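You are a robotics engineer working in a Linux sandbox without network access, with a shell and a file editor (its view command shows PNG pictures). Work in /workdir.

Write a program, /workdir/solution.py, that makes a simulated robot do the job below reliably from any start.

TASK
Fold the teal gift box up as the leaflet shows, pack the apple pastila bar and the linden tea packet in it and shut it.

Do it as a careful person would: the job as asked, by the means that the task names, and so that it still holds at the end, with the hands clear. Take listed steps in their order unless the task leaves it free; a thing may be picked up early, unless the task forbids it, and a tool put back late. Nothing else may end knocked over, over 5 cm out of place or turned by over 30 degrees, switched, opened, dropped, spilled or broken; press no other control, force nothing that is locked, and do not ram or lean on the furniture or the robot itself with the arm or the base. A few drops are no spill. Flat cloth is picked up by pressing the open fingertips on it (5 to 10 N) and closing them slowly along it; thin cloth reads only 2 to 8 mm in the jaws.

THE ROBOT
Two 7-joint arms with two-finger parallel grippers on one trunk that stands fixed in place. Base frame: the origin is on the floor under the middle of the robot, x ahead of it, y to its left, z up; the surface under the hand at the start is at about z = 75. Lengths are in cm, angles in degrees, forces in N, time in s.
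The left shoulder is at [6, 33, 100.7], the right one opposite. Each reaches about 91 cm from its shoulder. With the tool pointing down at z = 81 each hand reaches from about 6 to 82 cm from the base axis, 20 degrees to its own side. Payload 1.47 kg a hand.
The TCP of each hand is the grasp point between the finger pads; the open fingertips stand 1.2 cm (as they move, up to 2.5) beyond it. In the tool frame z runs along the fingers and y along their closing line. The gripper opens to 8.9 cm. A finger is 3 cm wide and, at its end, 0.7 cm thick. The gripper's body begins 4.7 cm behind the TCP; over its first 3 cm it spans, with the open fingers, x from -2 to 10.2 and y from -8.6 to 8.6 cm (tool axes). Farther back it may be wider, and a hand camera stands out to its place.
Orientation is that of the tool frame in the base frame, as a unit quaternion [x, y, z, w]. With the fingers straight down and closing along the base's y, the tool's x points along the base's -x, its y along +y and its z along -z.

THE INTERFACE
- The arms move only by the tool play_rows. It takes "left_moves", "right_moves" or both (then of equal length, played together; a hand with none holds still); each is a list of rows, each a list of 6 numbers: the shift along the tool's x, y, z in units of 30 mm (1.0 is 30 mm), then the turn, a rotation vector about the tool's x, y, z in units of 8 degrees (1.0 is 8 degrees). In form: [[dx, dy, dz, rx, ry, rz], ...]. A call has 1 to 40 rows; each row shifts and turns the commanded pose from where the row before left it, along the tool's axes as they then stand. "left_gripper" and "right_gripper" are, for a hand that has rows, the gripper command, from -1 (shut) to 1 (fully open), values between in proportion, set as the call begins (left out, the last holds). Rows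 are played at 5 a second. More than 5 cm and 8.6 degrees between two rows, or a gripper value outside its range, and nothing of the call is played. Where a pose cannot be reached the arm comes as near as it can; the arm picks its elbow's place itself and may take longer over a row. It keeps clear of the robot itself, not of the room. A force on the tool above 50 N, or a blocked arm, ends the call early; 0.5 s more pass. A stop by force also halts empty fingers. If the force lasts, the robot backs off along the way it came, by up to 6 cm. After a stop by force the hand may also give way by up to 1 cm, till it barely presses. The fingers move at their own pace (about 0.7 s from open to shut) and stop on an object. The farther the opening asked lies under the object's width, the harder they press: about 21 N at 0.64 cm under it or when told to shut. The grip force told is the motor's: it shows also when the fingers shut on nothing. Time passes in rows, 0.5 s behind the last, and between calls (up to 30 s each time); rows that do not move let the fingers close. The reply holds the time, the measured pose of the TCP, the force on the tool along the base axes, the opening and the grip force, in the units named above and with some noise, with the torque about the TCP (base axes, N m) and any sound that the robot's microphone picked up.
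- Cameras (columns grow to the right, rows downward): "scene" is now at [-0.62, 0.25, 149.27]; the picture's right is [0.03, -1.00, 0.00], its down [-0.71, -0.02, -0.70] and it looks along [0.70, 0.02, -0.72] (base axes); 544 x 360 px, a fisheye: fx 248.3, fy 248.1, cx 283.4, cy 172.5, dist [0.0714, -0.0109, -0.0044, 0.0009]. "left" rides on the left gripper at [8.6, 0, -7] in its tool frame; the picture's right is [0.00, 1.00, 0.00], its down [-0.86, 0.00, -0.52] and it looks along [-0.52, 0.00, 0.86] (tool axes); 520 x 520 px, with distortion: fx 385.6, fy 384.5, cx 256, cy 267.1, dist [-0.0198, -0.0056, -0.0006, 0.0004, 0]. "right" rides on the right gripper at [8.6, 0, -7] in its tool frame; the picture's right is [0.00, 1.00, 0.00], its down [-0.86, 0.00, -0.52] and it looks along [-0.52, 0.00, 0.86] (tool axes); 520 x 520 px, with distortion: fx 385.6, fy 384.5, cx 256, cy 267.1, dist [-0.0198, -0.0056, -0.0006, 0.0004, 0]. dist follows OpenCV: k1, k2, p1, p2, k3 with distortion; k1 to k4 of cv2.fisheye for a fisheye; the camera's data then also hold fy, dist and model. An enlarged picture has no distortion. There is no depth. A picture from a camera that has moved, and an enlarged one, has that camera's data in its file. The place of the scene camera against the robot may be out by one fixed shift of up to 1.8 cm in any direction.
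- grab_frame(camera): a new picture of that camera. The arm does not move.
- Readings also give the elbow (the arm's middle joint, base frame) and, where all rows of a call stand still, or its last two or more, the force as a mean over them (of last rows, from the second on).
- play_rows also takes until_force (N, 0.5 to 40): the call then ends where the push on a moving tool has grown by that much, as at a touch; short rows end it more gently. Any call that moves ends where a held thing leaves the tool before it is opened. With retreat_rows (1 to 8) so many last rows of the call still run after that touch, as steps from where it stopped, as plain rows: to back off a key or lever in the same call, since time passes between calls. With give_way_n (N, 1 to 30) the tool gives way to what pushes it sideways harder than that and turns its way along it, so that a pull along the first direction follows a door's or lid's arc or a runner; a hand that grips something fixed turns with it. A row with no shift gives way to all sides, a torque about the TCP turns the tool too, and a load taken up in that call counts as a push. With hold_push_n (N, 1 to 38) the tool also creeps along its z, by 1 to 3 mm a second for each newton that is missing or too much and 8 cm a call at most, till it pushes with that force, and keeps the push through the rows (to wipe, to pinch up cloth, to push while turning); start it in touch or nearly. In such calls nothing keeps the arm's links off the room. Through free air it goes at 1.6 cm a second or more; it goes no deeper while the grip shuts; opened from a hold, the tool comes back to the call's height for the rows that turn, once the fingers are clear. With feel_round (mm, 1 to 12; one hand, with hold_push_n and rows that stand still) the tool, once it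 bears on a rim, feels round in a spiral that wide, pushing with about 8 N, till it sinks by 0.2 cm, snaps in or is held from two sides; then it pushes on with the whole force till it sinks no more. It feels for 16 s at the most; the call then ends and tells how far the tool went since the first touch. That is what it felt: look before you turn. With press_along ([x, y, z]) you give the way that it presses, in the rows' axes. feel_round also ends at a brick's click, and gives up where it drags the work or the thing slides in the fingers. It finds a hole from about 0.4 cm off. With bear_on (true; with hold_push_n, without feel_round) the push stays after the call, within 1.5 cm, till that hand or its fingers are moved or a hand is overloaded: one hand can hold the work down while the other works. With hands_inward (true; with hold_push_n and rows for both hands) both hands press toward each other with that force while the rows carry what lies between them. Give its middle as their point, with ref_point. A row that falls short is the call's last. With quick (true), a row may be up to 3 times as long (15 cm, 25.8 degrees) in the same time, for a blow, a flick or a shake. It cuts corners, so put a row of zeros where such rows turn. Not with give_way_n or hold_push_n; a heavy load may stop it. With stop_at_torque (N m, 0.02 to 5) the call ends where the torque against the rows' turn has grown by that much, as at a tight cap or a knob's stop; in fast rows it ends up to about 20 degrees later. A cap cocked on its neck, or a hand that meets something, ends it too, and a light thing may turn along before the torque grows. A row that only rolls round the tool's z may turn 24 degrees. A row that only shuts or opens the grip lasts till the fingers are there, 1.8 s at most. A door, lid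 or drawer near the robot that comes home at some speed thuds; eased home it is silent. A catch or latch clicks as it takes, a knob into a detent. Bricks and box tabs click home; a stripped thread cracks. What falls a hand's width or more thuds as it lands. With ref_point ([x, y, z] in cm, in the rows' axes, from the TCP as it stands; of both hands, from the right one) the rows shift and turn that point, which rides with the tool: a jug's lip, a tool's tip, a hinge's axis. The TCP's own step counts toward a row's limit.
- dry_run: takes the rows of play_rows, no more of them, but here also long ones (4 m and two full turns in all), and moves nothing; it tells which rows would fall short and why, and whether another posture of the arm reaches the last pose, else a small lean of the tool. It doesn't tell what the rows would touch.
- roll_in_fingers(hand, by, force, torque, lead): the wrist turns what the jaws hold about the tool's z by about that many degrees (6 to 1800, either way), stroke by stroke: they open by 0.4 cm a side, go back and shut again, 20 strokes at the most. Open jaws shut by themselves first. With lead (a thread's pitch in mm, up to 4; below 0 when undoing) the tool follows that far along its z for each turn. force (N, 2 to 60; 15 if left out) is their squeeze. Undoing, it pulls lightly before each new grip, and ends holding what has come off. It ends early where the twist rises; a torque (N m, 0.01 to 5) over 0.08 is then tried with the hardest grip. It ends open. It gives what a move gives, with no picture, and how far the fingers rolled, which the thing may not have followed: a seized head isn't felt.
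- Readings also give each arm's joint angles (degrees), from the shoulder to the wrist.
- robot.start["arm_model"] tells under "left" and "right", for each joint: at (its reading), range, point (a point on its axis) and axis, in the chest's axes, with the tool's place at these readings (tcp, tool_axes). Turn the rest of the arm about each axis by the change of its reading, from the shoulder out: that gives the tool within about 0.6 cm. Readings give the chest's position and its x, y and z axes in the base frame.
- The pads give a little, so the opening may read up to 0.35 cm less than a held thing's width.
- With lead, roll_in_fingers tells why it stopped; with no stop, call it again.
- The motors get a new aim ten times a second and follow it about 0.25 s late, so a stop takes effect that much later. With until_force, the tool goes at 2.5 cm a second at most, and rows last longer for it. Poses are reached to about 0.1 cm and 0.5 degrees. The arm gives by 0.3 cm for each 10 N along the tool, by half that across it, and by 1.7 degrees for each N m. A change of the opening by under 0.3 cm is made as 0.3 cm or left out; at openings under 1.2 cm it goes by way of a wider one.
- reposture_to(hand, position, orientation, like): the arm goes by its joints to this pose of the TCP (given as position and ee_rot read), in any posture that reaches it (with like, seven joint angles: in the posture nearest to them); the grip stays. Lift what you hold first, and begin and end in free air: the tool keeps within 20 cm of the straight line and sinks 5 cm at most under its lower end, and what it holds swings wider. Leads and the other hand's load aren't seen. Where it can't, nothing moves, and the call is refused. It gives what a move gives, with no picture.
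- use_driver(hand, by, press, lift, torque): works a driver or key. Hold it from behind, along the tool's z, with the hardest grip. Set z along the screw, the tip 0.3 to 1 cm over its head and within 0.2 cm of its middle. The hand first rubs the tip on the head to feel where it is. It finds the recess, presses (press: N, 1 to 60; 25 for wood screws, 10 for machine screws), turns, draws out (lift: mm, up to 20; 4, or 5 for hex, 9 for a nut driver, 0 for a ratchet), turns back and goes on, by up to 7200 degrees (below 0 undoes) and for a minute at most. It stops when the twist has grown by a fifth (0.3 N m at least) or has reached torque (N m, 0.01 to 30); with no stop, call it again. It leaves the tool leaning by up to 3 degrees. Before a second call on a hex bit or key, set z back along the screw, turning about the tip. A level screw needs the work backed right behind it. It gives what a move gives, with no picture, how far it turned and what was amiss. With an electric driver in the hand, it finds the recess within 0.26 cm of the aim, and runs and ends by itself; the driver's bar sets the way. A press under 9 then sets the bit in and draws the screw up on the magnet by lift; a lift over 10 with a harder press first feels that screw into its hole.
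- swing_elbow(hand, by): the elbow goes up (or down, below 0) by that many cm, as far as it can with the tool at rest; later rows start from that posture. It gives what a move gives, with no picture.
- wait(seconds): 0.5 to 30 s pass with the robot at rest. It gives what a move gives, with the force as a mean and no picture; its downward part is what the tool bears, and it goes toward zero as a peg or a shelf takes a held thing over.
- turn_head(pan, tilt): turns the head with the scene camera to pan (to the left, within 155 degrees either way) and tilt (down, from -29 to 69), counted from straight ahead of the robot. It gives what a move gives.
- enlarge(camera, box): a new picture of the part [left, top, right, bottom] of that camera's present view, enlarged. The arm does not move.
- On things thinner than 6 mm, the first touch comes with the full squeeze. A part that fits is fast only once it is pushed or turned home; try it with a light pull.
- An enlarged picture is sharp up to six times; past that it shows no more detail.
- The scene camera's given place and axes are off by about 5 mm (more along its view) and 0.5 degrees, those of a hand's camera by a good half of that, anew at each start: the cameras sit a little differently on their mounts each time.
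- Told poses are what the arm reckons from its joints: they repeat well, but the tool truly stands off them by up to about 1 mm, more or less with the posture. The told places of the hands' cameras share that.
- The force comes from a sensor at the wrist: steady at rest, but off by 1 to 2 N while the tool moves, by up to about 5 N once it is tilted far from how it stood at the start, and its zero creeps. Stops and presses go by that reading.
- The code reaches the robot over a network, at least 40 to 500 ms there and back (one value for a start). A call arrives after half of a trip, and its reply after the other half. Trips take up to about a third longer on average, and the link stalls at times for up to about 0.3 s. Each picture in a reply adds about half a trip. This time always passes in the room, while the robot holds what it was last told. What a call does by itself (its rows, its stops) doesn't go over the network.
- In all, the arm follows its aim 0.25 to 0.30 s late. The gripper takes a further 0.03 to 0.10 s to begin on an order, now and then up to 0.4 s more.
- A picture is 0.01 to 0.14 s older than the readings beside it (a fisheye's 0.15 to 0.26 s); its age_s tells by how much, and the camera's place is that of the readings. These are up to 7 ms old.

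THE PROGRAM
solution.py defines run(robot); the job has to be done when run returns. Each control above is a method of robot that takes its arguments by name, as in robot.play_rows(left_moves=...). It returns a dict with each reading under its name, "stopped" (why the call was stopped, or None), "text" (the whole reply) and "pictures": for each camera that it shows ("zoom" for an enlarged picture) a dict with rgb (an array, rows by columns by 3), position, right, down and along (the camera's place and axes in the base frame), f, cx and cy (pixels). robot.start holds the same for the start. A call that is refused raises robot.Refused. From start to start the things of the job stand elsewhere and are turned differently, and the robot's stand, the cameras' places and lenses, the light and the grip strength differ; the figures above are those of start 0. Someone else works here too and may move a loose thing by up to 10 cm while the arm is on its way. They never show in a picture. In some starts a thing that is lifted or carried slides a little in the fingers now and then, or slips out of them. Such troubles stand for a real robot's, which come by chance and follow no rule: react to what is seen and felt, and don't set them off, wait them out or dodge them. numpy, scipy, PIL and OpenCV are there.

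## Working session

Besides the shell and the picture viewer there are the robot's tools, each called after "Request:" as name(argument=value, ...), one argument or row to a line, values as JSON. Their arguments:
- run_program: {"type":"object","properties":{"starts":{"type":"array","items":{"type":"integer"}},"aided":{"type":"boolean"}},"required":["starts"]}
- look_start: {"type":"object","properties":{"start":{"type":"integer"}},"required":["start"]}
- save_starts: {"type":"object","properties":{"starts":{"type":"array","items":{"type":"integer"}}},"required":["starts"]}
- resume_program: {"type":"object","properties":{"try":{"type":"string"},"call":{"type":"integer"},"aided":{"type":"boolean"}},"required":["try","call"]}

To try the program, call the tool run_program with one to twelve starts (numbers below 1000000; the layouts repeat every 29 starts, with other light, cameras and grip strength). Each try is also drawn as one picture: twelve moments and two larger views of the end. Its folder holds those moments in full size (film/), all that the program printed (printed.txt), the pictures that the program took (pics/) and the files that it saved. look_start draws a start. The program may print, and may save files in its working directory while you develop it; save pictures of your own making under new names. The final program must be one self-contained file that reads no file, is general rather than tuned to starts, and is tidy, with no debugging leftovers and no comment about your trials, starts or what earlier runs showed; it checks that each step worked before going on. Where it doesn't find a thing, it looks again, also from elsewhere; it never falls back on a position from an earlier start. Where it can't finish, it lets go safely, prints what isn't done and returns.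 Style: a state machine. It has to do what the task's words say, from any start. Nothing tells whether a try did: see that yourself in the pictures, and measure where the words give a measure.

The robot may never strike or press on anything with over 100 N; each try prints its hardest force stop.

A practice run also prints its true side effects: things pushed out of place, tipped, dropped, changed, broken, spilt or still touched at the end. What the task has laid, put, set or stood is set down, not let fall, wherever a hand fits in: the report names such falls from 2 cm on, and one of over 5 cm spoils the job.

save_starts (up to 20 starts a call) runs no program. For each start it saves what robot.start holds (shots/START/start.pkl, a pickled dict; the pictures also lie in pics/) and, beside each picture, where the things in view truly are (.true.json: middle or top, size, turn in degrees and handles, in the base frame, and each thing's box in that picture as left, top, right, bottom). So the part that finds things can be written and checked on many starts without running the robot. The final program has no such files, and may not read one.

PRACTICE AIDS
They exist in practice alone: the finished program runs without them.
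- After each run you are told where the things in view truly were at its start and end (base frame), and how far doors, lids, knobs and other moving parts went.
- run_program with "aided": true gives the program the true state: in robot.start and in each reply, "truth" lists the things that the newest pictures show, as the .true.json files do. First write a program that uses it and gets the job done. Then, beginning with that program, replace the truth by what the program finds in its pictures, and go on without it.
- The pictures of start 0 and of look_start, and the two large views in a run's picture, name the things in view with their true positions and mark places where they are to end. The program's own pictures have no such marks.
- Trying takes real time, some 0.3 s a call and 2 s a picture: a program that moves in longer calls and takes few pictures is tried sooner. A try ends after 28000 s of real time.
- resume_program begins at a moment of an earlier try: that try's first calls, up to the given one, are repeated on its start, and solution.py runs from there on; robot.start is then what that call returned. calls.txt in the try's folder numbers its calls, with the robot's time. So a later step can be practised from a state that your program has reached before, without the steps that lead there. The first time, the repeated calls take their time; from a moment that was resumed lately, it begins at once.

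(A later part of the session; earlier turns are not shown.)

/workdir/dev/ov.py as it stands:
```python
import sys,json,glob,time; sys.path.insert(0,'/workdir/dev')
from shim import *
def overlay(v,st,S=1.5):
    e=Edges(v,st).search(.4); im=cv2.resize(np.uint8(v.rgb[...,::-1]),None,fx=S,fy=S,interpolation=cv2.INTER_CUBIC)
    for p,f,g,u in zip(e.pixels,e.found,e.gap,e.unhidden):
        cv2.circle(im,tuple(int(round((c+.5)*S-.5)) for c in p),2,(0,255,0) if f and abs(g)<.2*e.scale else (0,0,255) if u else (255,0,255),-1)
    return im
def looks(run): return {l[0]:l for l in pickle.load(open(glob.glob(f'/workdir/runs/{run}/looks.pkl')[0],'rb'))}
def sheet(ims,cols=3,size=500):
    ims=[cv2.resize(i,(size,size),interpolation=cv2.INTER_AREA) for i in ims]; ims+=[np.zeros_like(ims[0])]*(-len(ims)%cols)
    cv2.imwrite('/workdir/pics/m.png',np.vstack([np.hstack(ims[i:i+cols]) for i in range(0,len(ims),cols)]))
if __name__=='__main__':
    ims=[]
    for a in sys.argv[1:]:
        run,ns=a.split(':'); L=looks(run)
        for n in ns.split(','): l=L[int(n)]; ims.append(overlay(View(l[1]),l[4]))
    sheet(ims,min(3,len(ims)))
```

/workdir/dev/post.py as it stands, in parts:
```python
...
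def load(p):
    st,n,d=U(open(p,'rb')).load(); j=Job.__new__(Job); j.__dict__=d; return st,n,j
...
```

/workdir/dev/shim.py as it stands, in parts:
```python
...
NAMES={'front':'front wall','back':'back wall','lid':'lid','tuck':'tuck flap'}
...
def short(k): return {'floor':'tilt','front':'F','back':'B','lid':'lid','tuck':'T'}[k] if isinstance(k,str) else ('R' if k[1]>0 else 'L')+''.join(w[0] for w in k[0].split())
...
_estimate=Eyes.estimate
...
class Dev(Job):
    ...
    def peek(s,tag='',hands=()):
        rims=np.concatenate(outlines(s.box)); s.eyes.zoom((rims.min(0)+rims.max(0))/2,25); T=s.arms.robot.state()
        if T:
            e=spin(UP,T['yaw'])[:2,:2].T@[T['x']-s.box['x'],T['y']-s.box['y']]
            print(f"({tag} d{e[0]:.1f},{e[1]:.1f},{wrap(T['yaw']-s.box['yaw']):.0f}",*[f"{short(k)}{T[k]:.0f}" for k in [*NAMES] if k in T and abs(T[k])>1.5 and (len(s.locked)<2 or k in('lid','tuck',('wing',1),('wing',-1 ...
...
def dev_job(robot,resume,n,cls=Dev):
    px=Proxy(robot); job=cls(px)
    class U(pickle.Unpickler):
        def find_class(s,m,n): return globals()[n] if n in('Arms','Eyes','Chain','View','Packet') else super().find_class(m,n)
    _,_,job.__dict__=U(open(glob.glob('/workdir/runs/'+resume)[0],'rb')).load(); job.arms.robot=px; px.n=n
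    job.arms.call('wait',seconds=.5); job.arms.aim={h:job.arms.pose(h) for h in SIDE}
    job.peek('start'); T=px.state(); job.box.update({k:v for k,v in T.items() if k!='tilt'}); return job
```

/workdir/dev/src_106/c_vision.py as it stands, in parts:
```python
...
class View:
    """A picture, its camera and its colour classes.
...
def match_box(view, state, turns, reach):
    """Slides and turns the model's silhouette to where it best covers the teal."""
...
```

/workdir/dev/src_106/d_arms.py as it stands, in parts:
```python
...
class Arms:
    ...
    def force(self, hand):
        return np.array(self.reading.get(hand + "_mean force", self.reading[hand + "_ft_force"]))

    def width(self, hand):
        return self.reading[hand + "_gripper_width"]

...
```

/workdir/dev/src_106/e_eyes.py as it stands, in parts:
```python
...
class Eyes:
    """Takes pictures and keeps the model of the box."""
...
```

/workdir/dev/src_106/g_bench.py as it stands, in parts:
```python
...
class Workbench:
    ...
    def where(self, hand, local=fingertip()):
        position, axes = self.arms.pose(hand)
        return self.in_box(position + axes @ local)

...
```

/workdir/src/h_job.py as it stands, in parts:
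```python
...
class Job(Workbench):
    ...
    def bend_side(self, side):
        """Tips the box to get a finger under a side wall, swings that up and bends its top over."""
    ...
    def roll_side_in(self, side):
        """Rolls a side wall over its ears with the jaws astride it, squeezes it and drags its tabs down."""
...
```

View /workdir/pics/m.png

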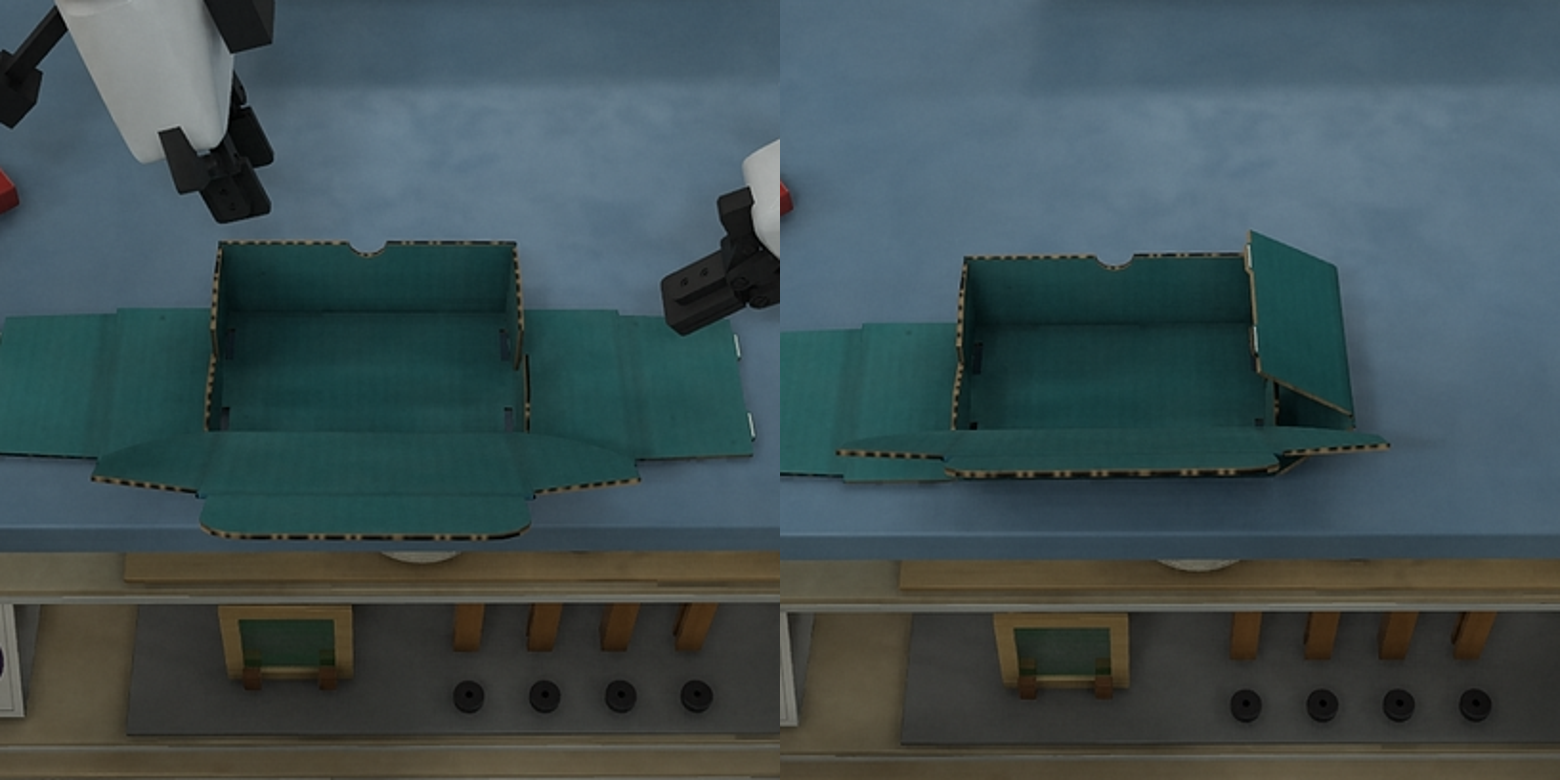

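```bash
cd /workdir; cat > dev/recal.py <<'EOF'
import sys,json,glob; sys.path.insert(0,'/workdir/dev')
from shim import *
from PIL import Image
def pic(run,name):
    f=f'/workdir/runs/{run}/pics/{name}'; d=json.load(open(f+'.json')); d['rgb']=np.array(Image.open(f+'.png').convert('RGB')); return d
def recal(run):
    names=sorted(os.path.basename(f)[:-4] for f in glob.glob(f'/workdir/runs/{run}/pics/*.png'))[3:]
    e=Eyes(None); scene=View(pic(run,names[0])); g=match_box(scene,e.box,range(0,360,4),40)
    g=fit([View(pic(run,names[1]))],g,{"x":3,"y":3,"yaw":5,**e.doubts},(2.5,1.5,1,.6,.4))
    g=fit([View(pic(run,names[2]))],g,{"x":.7,"y":.7,"yaw":2,**e.doubts})
    hand=names[3].split('_')[1]; views=[View(pic(run,n),hand) for n in names[3:6]]; head=View(pic(run,names[6]))
    loose,reaches={"x":3,"y":3,"yaw":3},(3,2,1,.5)
    by_head,state=fit([head],g,loose,reaches),fit(views,g,loose,reaches)
    for key,error in zip("xy",LENS_ERRORS["scene"]): state[error]+=state[key]-by_head[key]
    spread={**loose,"z":.5,**dict(zip(LENS_ERRORS["scene"],[1.5]*3+[.5]*3)),**dict.fromkeys(LENS_ERRORS[hand],.3)}
    return fit([*views,head],state,spread,(1,.6,.4,.3,.3,.3))
def est(run,name,guess,folds,slack=8):
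    e=Eyes(None); e.doubts={}; e.zoom_on=lambda *a: View(pic(run,name)); return _estimate(e,guess,folds,slack)
import shim; _estimate=shim._estimate
def show(st): return {short(k) if k in NAMES else k:round(float(v),2) for k,v in st.items() if (k in NAMES and abs(v)>.01) or k in('x','y','z','yaw')}
EOF
cat > /tmp/t.py <<'EOF'
import sys; sys.path.insert(0,'/workdir/dev')
from recal import *
from ov import overlay,sheet
R='106_start27'; c=recal(R); print(show(c))
g={**c,'x':50,'y':1,'yaw':90,'front':88,'back':74,'lid':-27,**{(e,s):89 for e in('front ear','back ear') for s in(1,-1)}}
ims=[]
for n in('239','242','245'):
    g,a,v=est(R,n+'_zoom',g,{'front':88,'back':g['back'],'lid':g['lid'],**{(e,s):89 for e in('front ear','back ear') for s in(1,-1)}}); print(n,round(a,2),show(g)); ims.append(overlay(v,g))
pickle.dump(g,open('/workdir/dev/p/s27.pkl','wb'))
g2={**g,('outer',-1):52,('top',-1):57,('inner',-1):36,'back':85}
g2,a,v=est(R,'279_zoom',g2,{'front':88,'back':range(60,100,3),'lid':range(-45,5,4),('outer',-1):52,('top',-1):57,('inner',-1):36}); print(round(a,2),show(g2)); ims.append(overlay(v,g2))
sheet(ims,2,760)
EOF
ls dev/p | head -3; python3 /tmp/t.py; grep -h "fold_ears" runs/100_start*/printed.txt | cut -c1-200
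```

```text
dev/p
{'yaw': 283.68, 'x': 52.89, 'y': -8.1, 'z': 74.98}
239 0.9 {'F': 89.0, 'B': 70.88, 'lid': -29.56, 'Rfe': 89.0, 'Rbe': 89.0, 'Lfe': 89.0, 'Lbe': 89.0, 'yaw': 89.77, 'x': 50.4, 'y': -0.27, 'z': 74.98}
242 0.89 {'F': 89.1, 'B': 70.89, 'lid': -29.58, 'Rfe': 89.0, 'Rbe': 89.0, 'Lfe': 89.0, 'Lbe': 89.0, 'yaw': 89.76, 'x': 50.39, 'y': -0.28, 'z': 74.98}
245 0.85 {'F': 89.01, 'B': 70.8, 'lid': -29.55, 'Rfe': 89.0, 'Rbe': 89.0, 'Lfe': 89.0, 'Lbe': 89.0, 'yaw': 89.68, 'x': 50.38, 'y': -0.5, 'z': 74.98}
#142 fold_ears F87 B79 L-28: [152 left hand out of: row 1] 
#175 fold_ears F89 B72 L-28: 
#101 fold_ears F86 B79 L-30: [111 left hand out of: row 1] 
#134 fold_ears F89 B73 L-31: 
#102 fold_ears F87 B78 L-27: [112 right hand out on: row 1] 
#135 fold_ears F89 B72 L-27: 
#101 fold_ears F86 B78 L-27: [111 right hand out on: row 1] <134 a0.70 B78/70> 
#135 fold_ears F89 B78 L-27: 
#113 fold_ears F86 B80 L-31: [123 left hand out of: row 1] 
#147 fold_ears F88 B74 L-31: 
#112 fold_ears F86 B78 L-28: [122 left hand out of: row 1] 
#146 fold_ears F89 B72 L-27: 
#101 fold_ears F87 B77 L-26: [111 left hand out of: row 1] <113 a0.57> <115 a0.54> <119 a0.52> <134 a0.60> 
#135 fold_ears F88 B83 L-21: <141 a0.60> <156 a0.56> 
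#111 fold_ears F87 B77 L-27: [121 right hand out on: row 1] 
#145 fold_ears F88 B72 L-27: 
#112 fold_ears F87 B78 L-28: [122 left hand out of: row 1] 
#145 fold_ears F88 B72 L-28: 
#141 fold_ears F87 B80 L-29: 
#173 fold_ears F88 B80 L-29: 
#111 fold_ears F88 B77 L-26: [121 left hand out of: row 1] 
#144 fold_ears F88 B72 L-27: 
#119 fold_ears F86 B77 L-28: 
#151 fold_ears F88 B71 L-27: Traceback (most recent call last):
  File "/tmp/t.py", line 9, in <module>
    pickle.dump(g,open('/workdir/dev/p/s27.pkl','wb'))
                  ~~~~^^^^^^^^^^^^^^^^^^^^^^^^^^^^^^^
NotADirectoryError: [Errno 20] Not a directory: '/workdir/dev/p/s27.pkl'
```

View /workdir/pics/m.png

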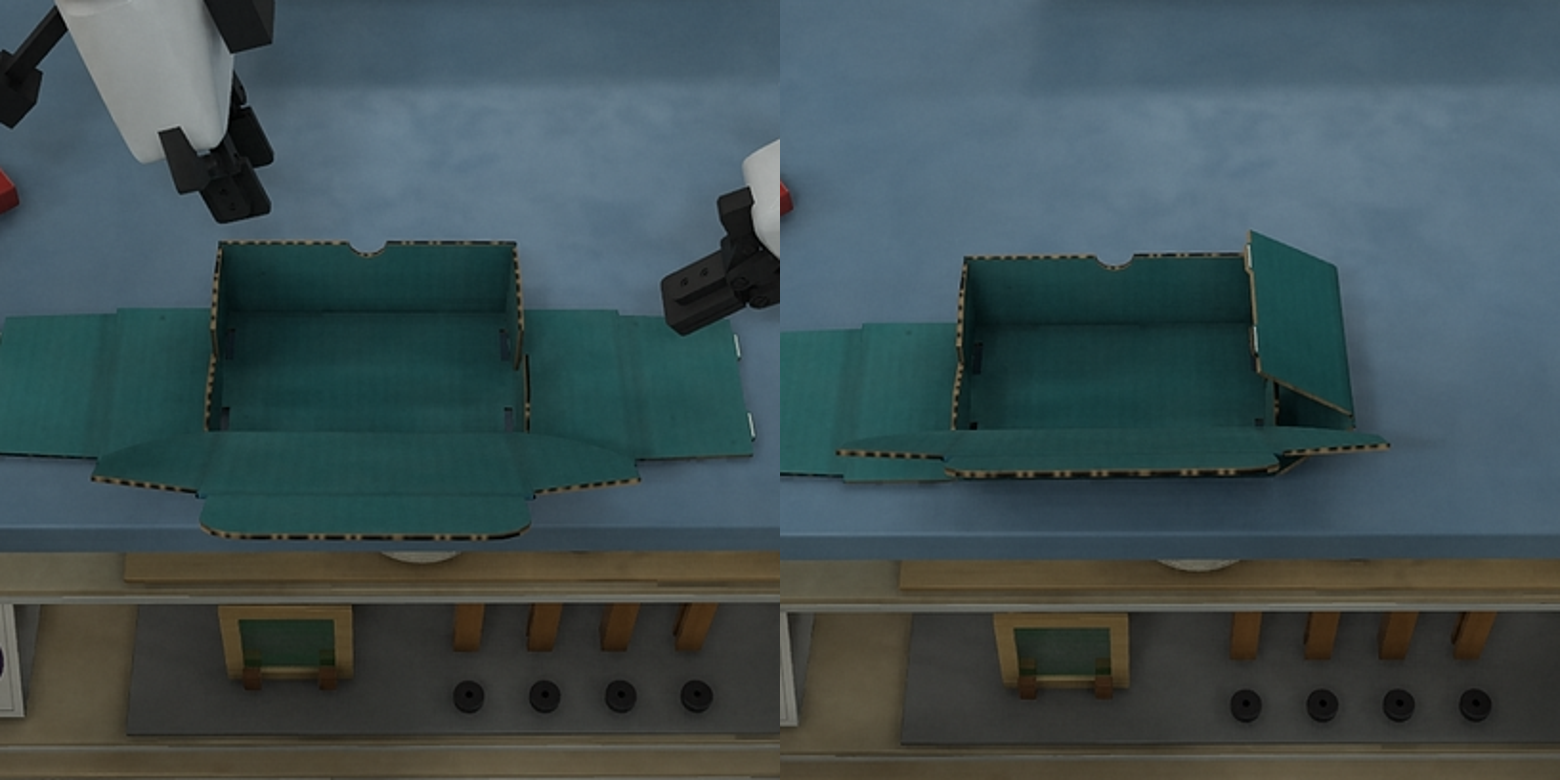

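```bash
cd /workdir; sed -i 's#dev/p/s27.pkl#dev/s27.pkl#' /tmp/t.py; python3 /tmp/t.py; cat > solution.py <<'EOF'
import sys; sys.path.insert(0,'/workdir/dev')
from shim import *
class D(Dev):
    pass
def run(robot):
    j=dev_job(robot,'100_start35/job_156*',206,D)
    j.eyes.box=pickle.load(open('/workdir/dev/s27.pkl','rb')); j.side=1; j.table_edge=41; j.peek('own')
    for p in (j.tea,j.bar): p.place=None
    print('L',j.where(LEFT),'R',j.where(RIGHT),j.arms.width(LEFT))
    play=j.arms.play
    def p(*a,**k):
        r=play(*a,**k); f=(j.force(LEFT).round(0),j.force(RIGHT).round(0)); n=j.arms.robot.n
        print('\n',n,list(a[0])[0][0],*f,j.where(LEFT).round(1),j.where(RIGHT).round(1),j.arms.width(RIGHT),end=' '); j.peek(); return r
    j.arms.play=p
    try: j.bend_side(-1); j.roll_side_in(-1)
    except Failed as e: print(e)
EOF
```

```text
{'yaw': 283.68, 'x': 52.89, 'y': -8.1, 'z': 74.98}
239 0.9 {'F': 89.0, 'B': 70.88, 'lid': -29.56, 'Rfe': 89.0, 'Rbe': 89.0, 'Lfe': 89.0, 'Lbe': 89.0, 'yaw': 89.77, 'x': 50.4, 'y': -0.27, 'z': 74.98}
242 0.89 {'F': 89.1, 'B': 70.89, 'lid': -29.58, 'Rfe': 89.0, 'Rbe': 89.0, 'Lfe': 89.0, 'Lbe': 89.0, 'yaw': 89.76, 'x': 50.39, 'y': -0.28, 'z': 74.98}
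245 0.85 {'F': 89.01, 'B': 70.8, 'lid': -29.55, 'Rfe': 89.0, 'Rbe': 89.0, 'Lfe': 89.0, 'Lbe': 89.0, 'yaw': 89.68, 'x': 50.38, 'y': -0.5, 'z': 74.98}
0.76 {'F': 90.89, 'B': 78.67, 'lid': -28.53, 'Rfe': 89.0, 'Rbe': 89.0, 'Lfe': 89.0, 'Lbe': 89.0, 'Lo': 49.96, 'Lt': 58.67, 'Li': 37.93, 'yaw': 90.88, 'x': 50.01, 'y': 1.36, 'z': 74.98}
```

View /workdir/pics/m.png

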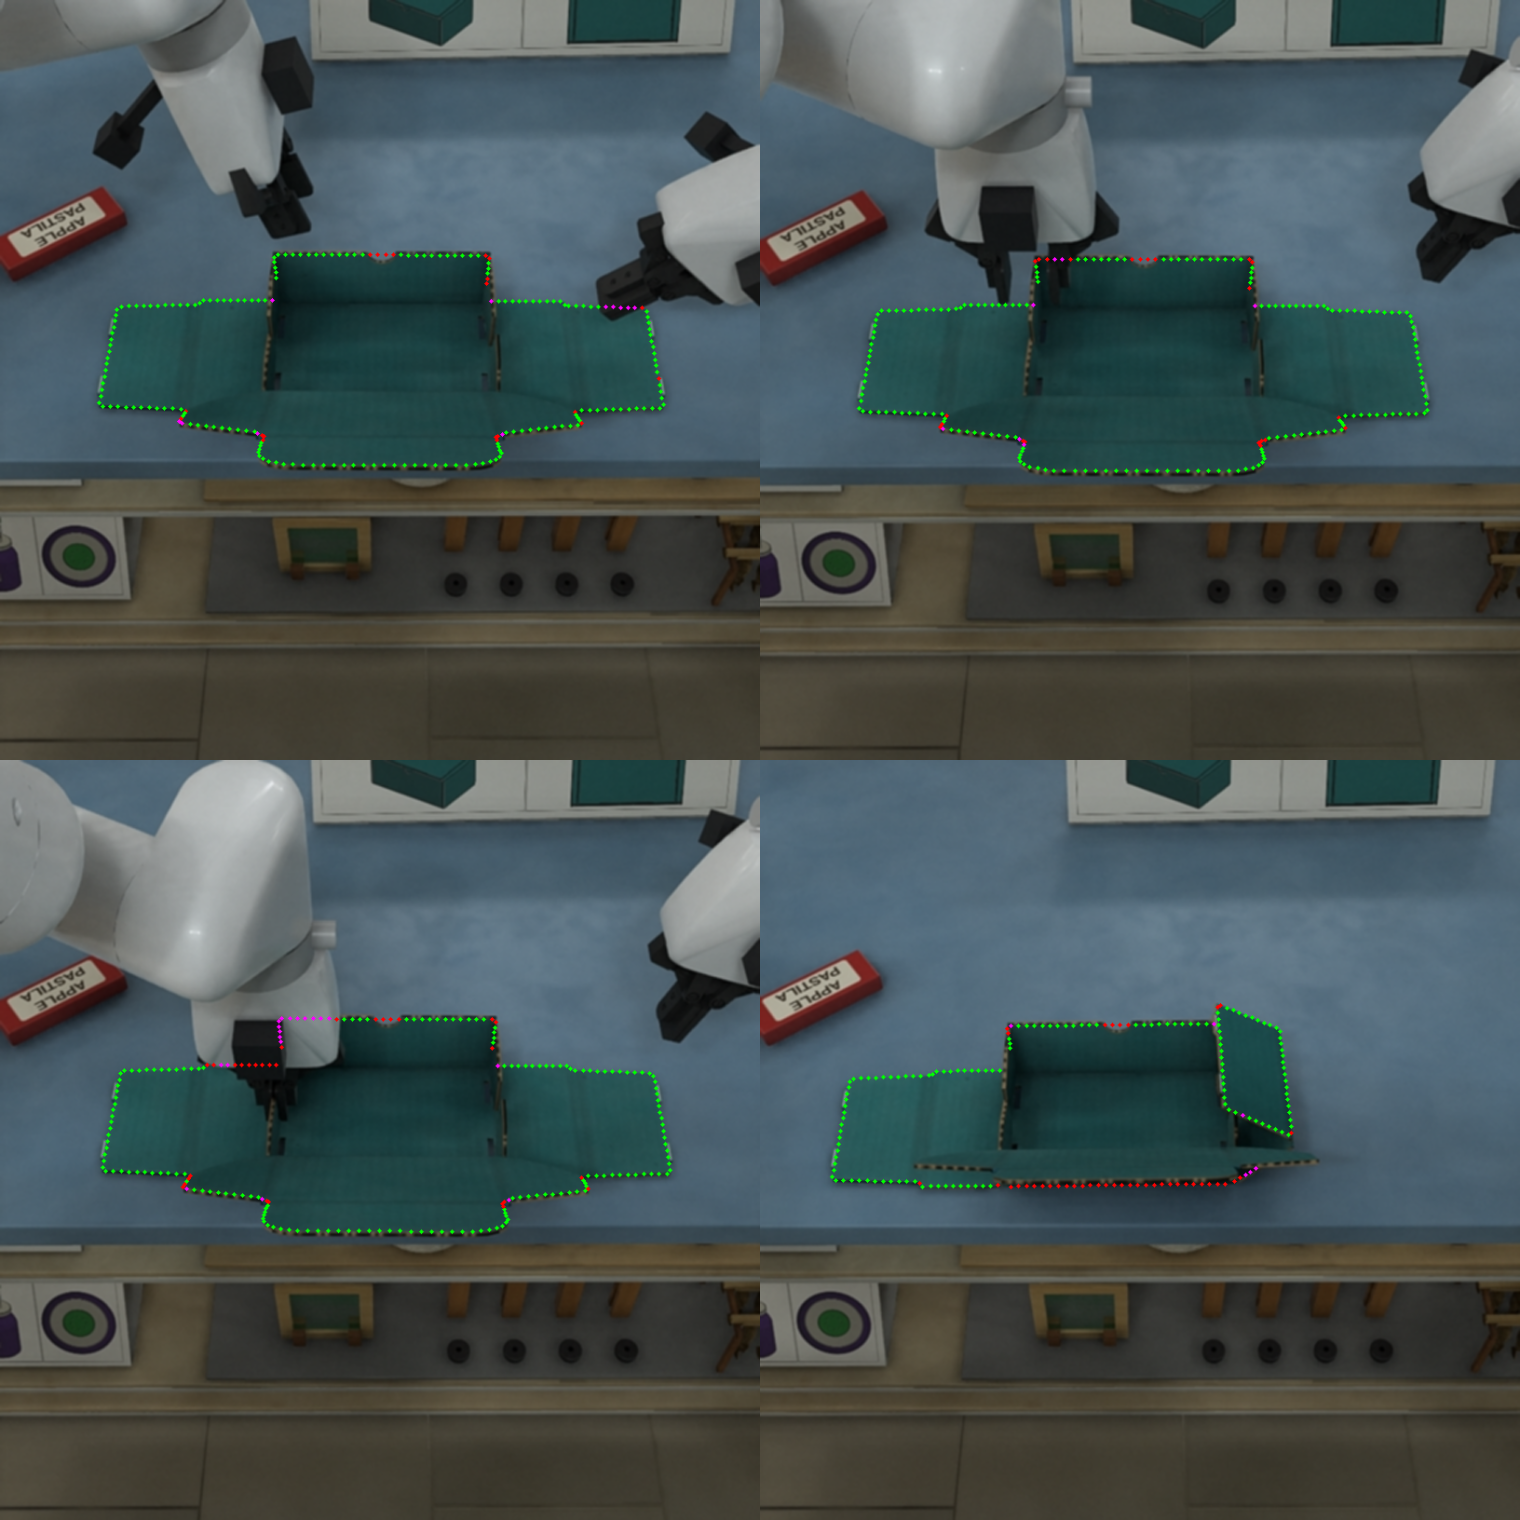

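Request:
resume_program(
  try="runs/106_start27",
  call=206,
  aided=true,
)

```text
start 27: the program ran to its end; ended at 465 s after 55 calls; force stops 0; side effects: none; picture: runs/108_start27/film.png
truly, at the start (base frame, cm): teal gift box middle [53.0, -8.0, 75.1], turned -76.0 degrees; apple pastila bar middle [63.1, 27.8, 75.9], turned 127.0 degrees; teal gift box inside top [53.3, -7.9, 75.3], turned -76.0 degrees; linden tea packet middle [58.9, -42.9, 75.9], turned 94.0 degrees; teal gift box left inner wall middle [48.5, 10.4, 75.1], turned to 0.0 degrees (shut 90.0, open 0.0); teal gift box right front ear middle [47.3, -20.5, 75.1], turned to -0.0 degrees (shut 90.0, open 0.0); teal gift box left wall top middle [49.3, 7.1, 75.1], turned to 0.0 degrees (shut 90.0, open 0.0); teal gift box left outer wall middle [50.1, 3.7, 75.1], turned to -0.0 degrees (shut 90.0, open 0.0); teal gift box left front ear middle [42.2, 0.6, 75.1], turned to -0.0 degrees (shut 90.0, open 0.0); teal gift box front wall middle [44.7, -10.0, 75.1], turned to 0.0 degrees (shut 90.0, open 0.0); teal gift box right outer wall middle [55.8, -19.7, 75.1], turned to -0.0 degrees (shut 90.0, open 0.0); teal gift box left back ear middle [58.6, 4.5, 75.1], turned to 0.0 degrees (shut 90.0, open 0.0); teal gift box right wall top middle [56.6, -23.1, 75.1], turned to 0.0 degrees (shut 90.0, open 0.0); teal gift box right inner wall middle [57.4, -26.4, 75.1], turned to 0.0 degrees (shut 90.0, open 0.0); teal gift box left lid wing middle [67.1, 5.7, 75.1], turned to 0.0 degrees (shut 90.0, open 0.0); teal gift box right back ear middle [63.7, -16.6, 75.1], turned to 0.0 degrees (shut 90.0, open 0.0)
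truly, at the end (base frame, cm): teal gift box middle [50.6, -0.5, 75.1], turned 90.0 degrees; apple pastila bar middle [63.1, 27.8, 75.9], turned 127.0 degrees; teal gift box inside top [50.2, -0.5, 75.3], turned 90.0 degrees; linden tea packet middle [58.9, -42.9, 75.9], turned 94.0 degrees; teal gift box left wall top middle [50.6, -9.0, 81.5], turned to 74.8 degrees (shut 90.0, open 0.0); teal gift box left inner wall middle [50.6, -8.6, 78.5], turned to 104.3 degrees (shut 90.0, open 0.0); teal gift box left outer wall middle [50.6, -9.3, 78.3], turned to 89.9 degrees (shut 90.0, open 0.0); teal gift box left back ear middle [47.1, -9.0, 78.5], turned to 89.5 degrees (shut 90.0, open 0.0); teal gift box left front ear middle [53.5, -9.0, 78.1], turned to 89.5 degrees (shut 90.0, open 0.0); teal gift box right back ear middle [47.2, 8.0, 78.5], turned to 90.1 degrees (shut 90.0, open 0.0); teal gift box right front ear middle [53.6, 8.1, 78.1], turned to 87.2 degrees (shut 90.0, open 0.0); teal gift box right lid wing middle [41.1, 9.5, 85.5], turned to 0.4 degrees (shut 90.0, open 0.0); teal gift box left lid wing middle [41.0, -10.5, 85.5], turned to 0.0 degrees (shut 90.0, open 0.0); teal gift box right outer wall middle [50.6, 11.5, 75.2], turned to 0.1 degrees (shut 90.0, open 0.0); teal gift box back wall middle [44.8, -0.5, 78.3], turned to 82.3 degrees (shut 90.0, open 0.0); teal gift box front wall middle [56.0, -0.5, 78.3], turned to 91.0 degrees (shut 90.0, open 0.0)
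truly, parts that move: teal gift box left inner wall turns from 90 (shut) to 0 (open) degrees: 0 at the start, 0 to 109.4 on the way, 104.3 at the end; teal gift box right front ear turns from 90 (shut) to 0 (open) degrees: -0 at the start, -34.1 to 153.7 on the way, 87.2 at the end; teal gift box left wall top turns from 90 (shut) to 0 (open) degrees: 0 at the start, 0 to 98.5 on the way, 74.8 at the end; teal gift box left outer wall turns from 90 (shut) to 0 (open) degrees: -0 at the start, -0.1 to 90.4 on the way, 89.9 at the end; teal gift box left front ear turns from 90 (shut) to 0 (open) degrees: -0 at the start, -34.1 to 153.3 on the way, 89.5 at the end; teal gift box front wall turns from 90 (shut) to 0 (open) degrees: 0 at the start, 0 to 150 on the way, 91 at the end; teal gift box right outer wall turns from 90 (shut) to 0 (open) degrees: -0 at the start, -0 to 7.8 on the way, 0.1 at the end; teal gift box left back ear turns from 90 (shut) to 0 (open) degrees: 0 at the start, -22.2 to 152.3 on the way, 89.5 at the end
d0.1,-0.1,0 F88 B72 Rfe90 Rbe90 Lbe87 Lo47 Lt28 ) 
 226 r [ 1.  0. -0.] [0. 1. 0.] [8.6 0.2 2.8] [-10.9   0.    6.8] 3.51 ( d0.1,-0.1,0 F88 B72 Rfe90 Rbe90 Lfe88 Lbe87 Lo78 Lt29 ) 
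 228 r [2. 0. 0.] [-0.  0.  4.] [8.6 0.2 2.8] [-7.3 -0.1  6.1] 3.59 ( d0.2,-0.1,0 F88 B72 Rfe91 Rbe91 Lfe90 Lbe100 Lo90 Lt66 Li31 ) 
 230 l [ 3.  6. 15.] [-0. -0.  4.] [8.5 0.1 2.8] [-7.3 -0.1  6.1] 3.56 ( d0.1,-0.2,0 F88 B72 Rfe93 Rbe93 Lfe90 Lbe100 Lo90 Lt66 Li30 ) 
 232 l [-0.  8. 26.] [-0. -1.  3.] [8.1 0.1 2.5] [-7.4 -0.1  6.1] 3.56 ( d0.1,-0.2,0 F90 B74 Rfe99 Rbe98 Lfe90 Lbe101 Lo90 Lt69 Li28 ) 
 234 l [ 1. 10. 33.] [-0. -1.  3.] [ 7.9 -0.1  2.1] [-7.4 -0.1  6.1] 3.56 ( d0.1,-0.2,0 F91 B80 Rfe100 Rbe100 Lfe90 Lbe95 Lo90 Lt70 Li27 ) 
 236 l [ 7.  7. 33.] [-0. -0.  3.] [ 8.4 -0.4  1.2] [-7.4 -0.1  6.1] 3.56 ( d0.1,-0.2,0 F91 B91 Rfe93 Rbe93 Lfe90 Lbe90 Lo90 Lt71 Li27 ) 
 238 l [ 8. 10. 41.] [-0. -1.  3.] [ 8.4 -0.4  1. ] [-7.4 -0.1  6.1] 3.56 ( d0.1,-0.2,0 F91 B91 Rfe94 Rbe94 Lfe90 Lbe90 Lo90 Lt71 Li26 ) 
 240 l [ 2. -3. 10.] [-0.  0.  3.] [ 8.6 -0.4  1. ] [-7.3 -0.1  6. ] 3.56 ( d0.1,-0.2,-0 F91 B91 Rfe91 Rbe91 Lfe90 Lbe90 Lo90 Lt72 Li26 ) 
 242 r [ 3. -2. 10.] [ 1. -0.  1.] [ 8.6 -0.4  1. ] [-7.2  0.   1.1] 3.51 ( d0.1,-0.1,0 F91 B91 Rfe91 Rbe91 Lfe90 Lbe90 Lo90 Lt98 Li56 ) 
 244 l [0. 1. 0.] [1. 0. 1.] [ 8.6 -0.4  1. ] [-7.2  0.   1.1] 3.56 ( d-0.0,-0.1,0 F91 B91 Rfe87 Rbe90 Lfe90 Lbe90 Lo90 Lt98 Li55 ) 
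 246 l [ 0.  0. -0.] [0. 0. 1.] [8.7 0.2 8.3] [-7.2  0.   1.1] 3.56 ( d-0.1,-0.1,0 F91 B91 Rfe87 Rbe90 Lfe90 Lbe90 Lo90 Lt98 Li55 ) 
 248 r [ 0.  0. -0.] [ 0. -0.  0.] [8.7 0.2 8.2] [-7.8  0.   1.1] 2.73 ( d-0.2,-0.1,-0 F91 B91 Rfe87 Rbe90 Lfe90 Lbe89 Lo89 Lt97 Li65 ) 
 250 r [ 0.  0. -0.] [1. 0. 3.] [8.7 0.2 8.2] [-8.3 -0.   1.2] 1.95 ( d-0.3,-0.2,-0 F91 B83 Rfe87 Rbe90 Lfe89 Lbe89 Lo89 Lt78 Li91 ) 
 252 r [ 0.  0. -0.] [ 0. -0.  3.] [8.7 0.2 8.2] [-8.5  0.1  1.2] 0.91 ( d-0.1,-0.1,-0 F91 B82 Rfe87 Rbe90 Lfe90 Lbe90 Lo90 Lt71 Li109 ) w0.91 
 254 r [ 0.  0. -0.] [-5.  8. 26.] [8.7 0.3 8.3] [-8.4 -0.1  1.2] 0.91 ( d0.1,-0.2,0 F91 B82 Rfe87 Rbe90 Lfe90 Lbe90 Lo90 Lt74 Li107 ) 
 256 r [-0.  0. -0.] [-3.  5. 20.] [8.7 0.3 8.3] [-8.4 -0.1  1.2] 0.91 ( d0.1,-0.2,0 F91 B82 Rfe87 Rbe90 Lfe90 Lbe90 Lo90 Lt74 Li106 ) 
 258 r [ 0.  0. -0.] [ 0. -0.  0.] [8.7 0.2 8.2] [-8.5 -0.1  1.2] 2.99 ( d0.0,-0.2,0 F91 B82 Rfe87 Rbe90 Lfe90 Lbe90 Lo90 Lt75 Li104 ) 
 260 r [-0.  0. -0.] [0. 0. 0.] [8.7 0.2 8.2] [-8.5  0.   7.3] 3.04 ( d0.0,-0.2,0 F91 B82 Rfe87 Rbe90 Lfe90 Lbe90 Lo90 Lt75 Li104 )
```

```bash
cd /workdir; head -c 2600 runs/108_start27/printed.txt; echo; sed -n 200,216p runs/108_start27/calls.txt | tr '\n' ';'
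```

```text
(start d-0.6,0.1,-1 F88 B72 lid-31 Rfe90 Rbe91 ) (own d0.1,-0.1,0 F88 B72 lid-31 Rfe90 Rbe91 ) L [8.65 0.21 2.78] R [-19.86  -0.13  11.98] 0.31

 210 l [0. 0. 1.] [ 0.  0. -0.] [9.  0.2 2.8] [-19.9  -0.1  12. ] 0.0 ( d0.2,-0.1,-0 F88 B72 lid-31 Rfe90 Rbe90 Ro8 t8) 
 212 r [1. 1. 3.] [1. 1. 0.] [9.  0.2 2.8] [-22.7   0.    6.2] 6.19 ( d0.1,-0.0,-0 F88 B72 lid-31 Rfe90 Rbe90 Ro8 t8) 
 214 r [-0.  0.  0.] [1. 1. 0.] [9.  0.2 2.8] [-17.1   0.    3.2] 6.19 ( d0.1,-0.1,-0 F88 B72 Rfe90 Rbe90 Ro8 Lfe87 Lbe87 t8) 
 216 l [0. 0. 0.] [ 1.  0. -0.] [8.6 0.2 2.8] [-17.1   0.    3.2] 6.19 ( d0.1,-0.1,-0 F88 B72 Rfe90 Rbe90 Lfe87 Lbe87 Lo8 Lt4 Li3 ) 
 218 r [ 1. -0.  0.] [-0.  1.  0.] [8.6 0.2 2.8] [-6.6  0.  12.9] 6.24 ( d0.1,-0.1,0 F88 B72 Rfe90 Rbe90 Lfe89 Lbe88 Lo85 Lt6 Li5 t1) 
 220 r [2. 1. 1.] [-1.  1.  2.] [8.6 0.2 2.8] [-2.3  0.  10.4] 6.24 ( d0.2,-0.1,0 F88 B72 Rfe91 Rbe91 Lfe90 Lbe97 Lo90 Lt59 Li14 ) 
 222 r [1. 0. 0.] [ 1.  1. -0.] [8.6 0.2 2.8] [-18.8   0.   12.3] 6.19 ( d0.1,-0.1,0 F88 B72 lid-31 Rfe90 Rbe90 Lo47 Lt28 ) 
 224 r [ 0.  0. -0.] [ 1.  0. -0.] [8.6 0.2 2.8] [-19.9   0.    6.4] 3.51 ( d0.1,-0.1,0 F88 B72 Rfe90 Rbe90 Lbe87 Lo47 Lt28 ) 
 226 r [ 1.  0. -0.] [0. 1. 0.] [8.6 0.2 2.8] [-10.9   0.    6.8] 3.51 ( d0.1,-0.1,0 F88 B72 Rfe90 Rbe90 Lfe88 Lbe87 Lo78 Lt29 ) 
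 228 r [2. 0. 0.] [-0.  0.  4.] [8.6 0.2 2.8] [-7.3 -0.1  6.1] 3.59 ( d0.2,-0.1,0 F88 B72 Rfe91 Rbe91 Lfe90 Lbe100 Lo90 Lt66 Li31 ) 
 230 l [ 3.  6. 15.] [-0. -0.  4.] [8.5 0.1 2.8] [-7.3 -0.1  6.1] 3.56 ( d0.1,-0.2,0 F88 B72 Rfe93 Rbe93 Lfe90 Lbe100 Lo90 Lt66 Li30 ) 
 232 l [-0.  8. 26.] [-0. -1.  3.] [8.1 0.1 2.5] [-7.4 -0.1  6.1] 3.56 ( d0.1,-0.2,0 F90 B74 Rfe99 Rbe98 Lfe90 Lbe101 Lo90 Lt69 Li28 ) 
 234 l [ 1. 10. 33.] [-0. -1.  3.] [ 7.9 -0.1  2.1] [-7.4 -0.1  6.1] 3.56 ( d0.1,-0.2,0 F91 B80 Rfe100 Rbe100 Lfe90 Lbe95 Lo90 Lt70 Li27 ) 
 236 l [ 7.  7. 33.] [-0. -0.  3.] [ 8.4 -0.4  1.2] [-7.4 -0.1  6.1] 3.56 ( d0.1,-0.2,0 F91 B91 Rfe93 Rbe93 Lfe90 Lbe90 Lo90 Lt71 Li27 ) 
 238 l [ 8. 10. 41.] [-0. -1.  3.] [ 8.4 -0.4  1. ] [-7.4 -0.1  6.1] 3.56 ( d0.1,-0.2,0 F91 B91 Rfe94 Rbe94 Lfe90 Lbe90 Lo90 Lt71 Li26 ) 
 240 l [ 2. -3. 10.] [-0.  0.  3.] [ 8.6 -0.4  1. ] [-7.3 -0.1  6. ] 3.56 ( d0.1,-0.2,-0 F91 B91 Rfe91 Rbe91 Lfe90 Lbe90 Lo90 Lt72 Li26 ) 
 242 r [ 3. -2. 10.] [ 1. -0.  1.] [ 8.6 -0.4  1. ] [-7.2  0.   1.1] 3.51 ( d0.1,-0.1,0 F91 B91 Rfe91 Rbe91 Lfe90 Lbe90 Lo90 Lt98 Li56 ) 
 244 l [0. 1. 0.] [1. 0. 1.] [ 8.6 -0.4  1. ] [-7.2  0.   1.1] 3.56 ( d-0.0,-0.1,0 F91 B91 Rfe87 Rbe90 Lfe90 Lbe90 Lo90 Lt98 Li55 ) 
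 246 l [ 0.  0. -0.] [0. 0. 1.] [8.7 0.2 8.3] [-7.2  0.   1.1] 3.56 ( d-0.1
200 397.4 s enlarge;201 399.4 s play_rows;202 402.6 s play_rows;203 402.7 s enlarge;204 406.3 s play_rows;205 408.0 s play_rows;206 408.1 s enlarge;207 409.4 s wait;208 409.5 s enlarge;209 409.7 s enlarge;210 411.2 s play_rows;211 411.4 s enlarge;212 413.3 s play_rows;213 413.5 s enlarge;214 415.4 s play_rows;215 415.5 s enlarge;216 416.7 s play_rows;
```

```bash
cd /workdir; grep -H "Trouble" runs/08[2-9]*/printed.txt runs/09*/printed.txt runs/10*/printed.txt | sed 's#runs/##; s#/printed.txt##' | grep -o "^[0-9]*_start[0-9]*\|Trouble[^.]*\(\.[0-9][^.]*\)*\." | paste -sd' ' | sed 's/ \([0-9]*_start\)/\n\1/g' | cut -c1-220
```

```text
082_start11 Trouble in creasing the lid's wings: the left hand, 4.8 cm open, does not hold the folded wing.
082_start11 Trouble in pressing the lid home: the lid does not stay shut.
082_start11 Trouble in pressing the lid home: the lid does not stay shut.
082_start11 Trouble in pressing the lid home: the lid does not stay shut.
082_start16 Trouble in packing the tea and the bar: a finger met something beside the linden tea packet.
082_start18 Trouble in making room round the box: the load slipped out of the fingers.
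082_start18 Trouble in creasing the lid's wings: the left hand, 4.7 cm open, does not hold the folded wing.
082_start19 Trouble in packing the tea and the bar: the right hand does not hold the linden tea packet.
082_start7 Trouble in packing the tea and the bar: the left hand does not hold the apple pastila bar.
082_start7 Trouble in creasing the lid's wings: the left hand, 5.0 cm open, does not hold the folded wing.
082_start8 Trouble in creasing the lid's wings: the left hand, 5.2 cm open, does not hold the folded wing.
082_start8 Trouble in creasing the lid's wings: the left hand, 0.5 cm open, does not hold the folded wing.
084_start11 Trouble in packing the tea and the bar: the left hand does not hold the apple pastila bar.
084_start11 Trouble in creasing the lid's wings: the left hand fell short of its aim.
084_start11 Trouble in creasing the lid's wings: the left hand fell short of its aim.
084_start11 Trouble in creasing the lid's wings: the left hand fell short of its aim.
084_start11 Trouble in creasing the lid's wings: the left hand fell short of its aim.
084_start15 Trouble in packing the tea and the bar: a finger met something beside the apple pastila bar.
084_start2 Trouble in packing the tea and the bar: the right hand does not hold the linden tea packet.
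084_start3 Trouble in raising the front wall: the move was stopped: stopped in row 2 (right hand): the force on the tool passed its limit at 50 N (the readings are from after the stop); the commanded pose is now the meas
084_start3 Trouble in packing the tea and the bar: the right hand does not hold the linden tea packet.
084_start5 Trouble in raising the front wall: the edge of the front wall was not felt.
088_start11 Trouble in shutting the lid: the lid's flaps did not go into the box.
088_start11 Trouble in shutting the lid: the lid's flaps did not go into the box.
088_start11 Trouble in shutting the lid: the lid's flaps did not go into the box.
089_start11 Trouble in shutting the lid: the lid's flaps did not go into the box.
091_start11 Trouble in shutting the lid: the lid's flaps did not go into the box.
094_start7 Trouble in packing the tea and the bar: injected slip.
095_start7 Trouble in packing the tea and the bar: injected slip.
095_start7 Trouble in packing the tea and the bar: a finger met something beside the linden tea packet.
095_start7 Trouble in packing the tea and the bar: a finger met something beside the linden tea packet.
095_start7 Trouble in packing the tea and the bar: a finger met something beside the linden tea packet.
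095_start7 Trouble in packing the tea and the bar: a finger met something beside the linden tea packet.
095_start7 Trouble in packing the tea and the bar: a finger met something beside the linden tea packet.
095_start7 Trouble in packing the tea and the bar: a finger met something beside the linden tea packet.
095_start7 Trouble in packing the tea and the bar: a finger met something beside the linden tea packet.
095_start7 Trouble in packing the tea and the bar: a finger met something beside the linden tea packet.
095_start7 Trouble in packing the tea and the bar: a finger met something beside the linden tea packet.
096_start7 Trouble in packing the tea and the bar: injected slip.
096_start7 Trouble in packing the tea and the bar: the linden tea packet is not to be seen.
096_start7 Trouble in packing the tea and the bar: the linden tea packet is not to be seen.
096_start7 Trouble in packing the tea and the bar: the linden tea packet is not to be seen.
096_start7 Trouble in packing the tea and the bar: the linden tea packet is not to be seen.
096_start7 Trouble in packing the tea and the bar: the linden tea packet is not to be seen.
096_start7 Trouble in packing the tea and the bar: the linden tea packet is not to be seen.
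096_start7 Trouble in packing the tea and the bar: the linden tea packet is not to be seen.
096_start7 Trouble in packing the tea and the bar: the linden tea packet is not to be seen.
096_start7 Trouble in packing the tea and the bar: the linden tea packet is not to be seen.
097_start7 Trouble in packing the tea and the bar: injected slip.
097_start7 Trouble in packing the tea and the bar: the apple pastila bar does not lie well in the box.
098_start7 Trouble in packing the tea and the bar: injected slip.
098_start7 Trouble in packing the tea and the bar: a finger met something beside the apple pastila bar.
098_start7 Trouble in packing the tea and the bar: a finger met something beside the apple pastila bar.
098_start7 Trouble in packing the tea and the bar: a finger met something beside the apple pastila bar.
099_start7 Trouble in packing the tea and the bar: injected slip.
100_start32 Trouble in creasing the back wall: the move was stopped: stopped in row 39 (left hand): the force on the tool passed its limit at 50 N (the readings are from after the stop); the commanded pose is now the mea
100_start32 Trouble in packing the tea and the bar: the right hand does not hold the linden tea packet.
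100_start37 Trouble in packing the tea and the bar: the left hand does not hold the apple pastila bar.
100_start41 Trouble in rolling the side walls over into their slots: the right hand, 0.3 cm open, does not hold the folded side wall.
100_start41 Trouble in packing the tea and the bar: the load slipped out of the fingers.
100_start43 Trouble in packing the tea and the bar: the left hand does not hold the apple pastila bar.
100_start45 Trouble in creasing the back wall: the move was stopped: stopped in row 39 (right hand): the force on the tool passed its limit at 50 N (the readings are from after the stop); the commanded pose is now the me
106_start20 Trouble in shutting the lid: the box is not where it was left.
106_start20 Trouble in creasing the lid's wings: the right hand, 0.0 cm open, does not hold the front wall.
106_start20 Trouble in creasing the lid's wings: the right hand, 0.0 cm open, does not hold the front wall.
106_start20 Trouble in creasing the lid's wings: the right hand, 0.0 cm open, does not hold the front wall.
106_start20 Trouble in creasing the lid's wings: the box is not where it was left.
106_start22 Trouble in making room round the box: the load slipped out of the fingers.
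106_start26 Trouble in packing the tea and the bar: the right hand does not hold the linden tea packet.
106_start27 Trouble in raising the front wall: the front wall's edge does not come up.
106_start27 Trouble in rolling the side walls over into their slots: the right hand, 4.5 cm open, does not hold the folded side wall.
106_start27 Trouble in rolling the side walls over into their slots: the box is not to be seen.
106_start27 Trouble in rolling the side walls over into their slots: the box is not to be seen.
106_start27 Trouble in rolling the side walls over into their slots: the box is not to be seen.
106_start27 Trouble in rolling the side walls over into their slots: the box is not to be seen.
```

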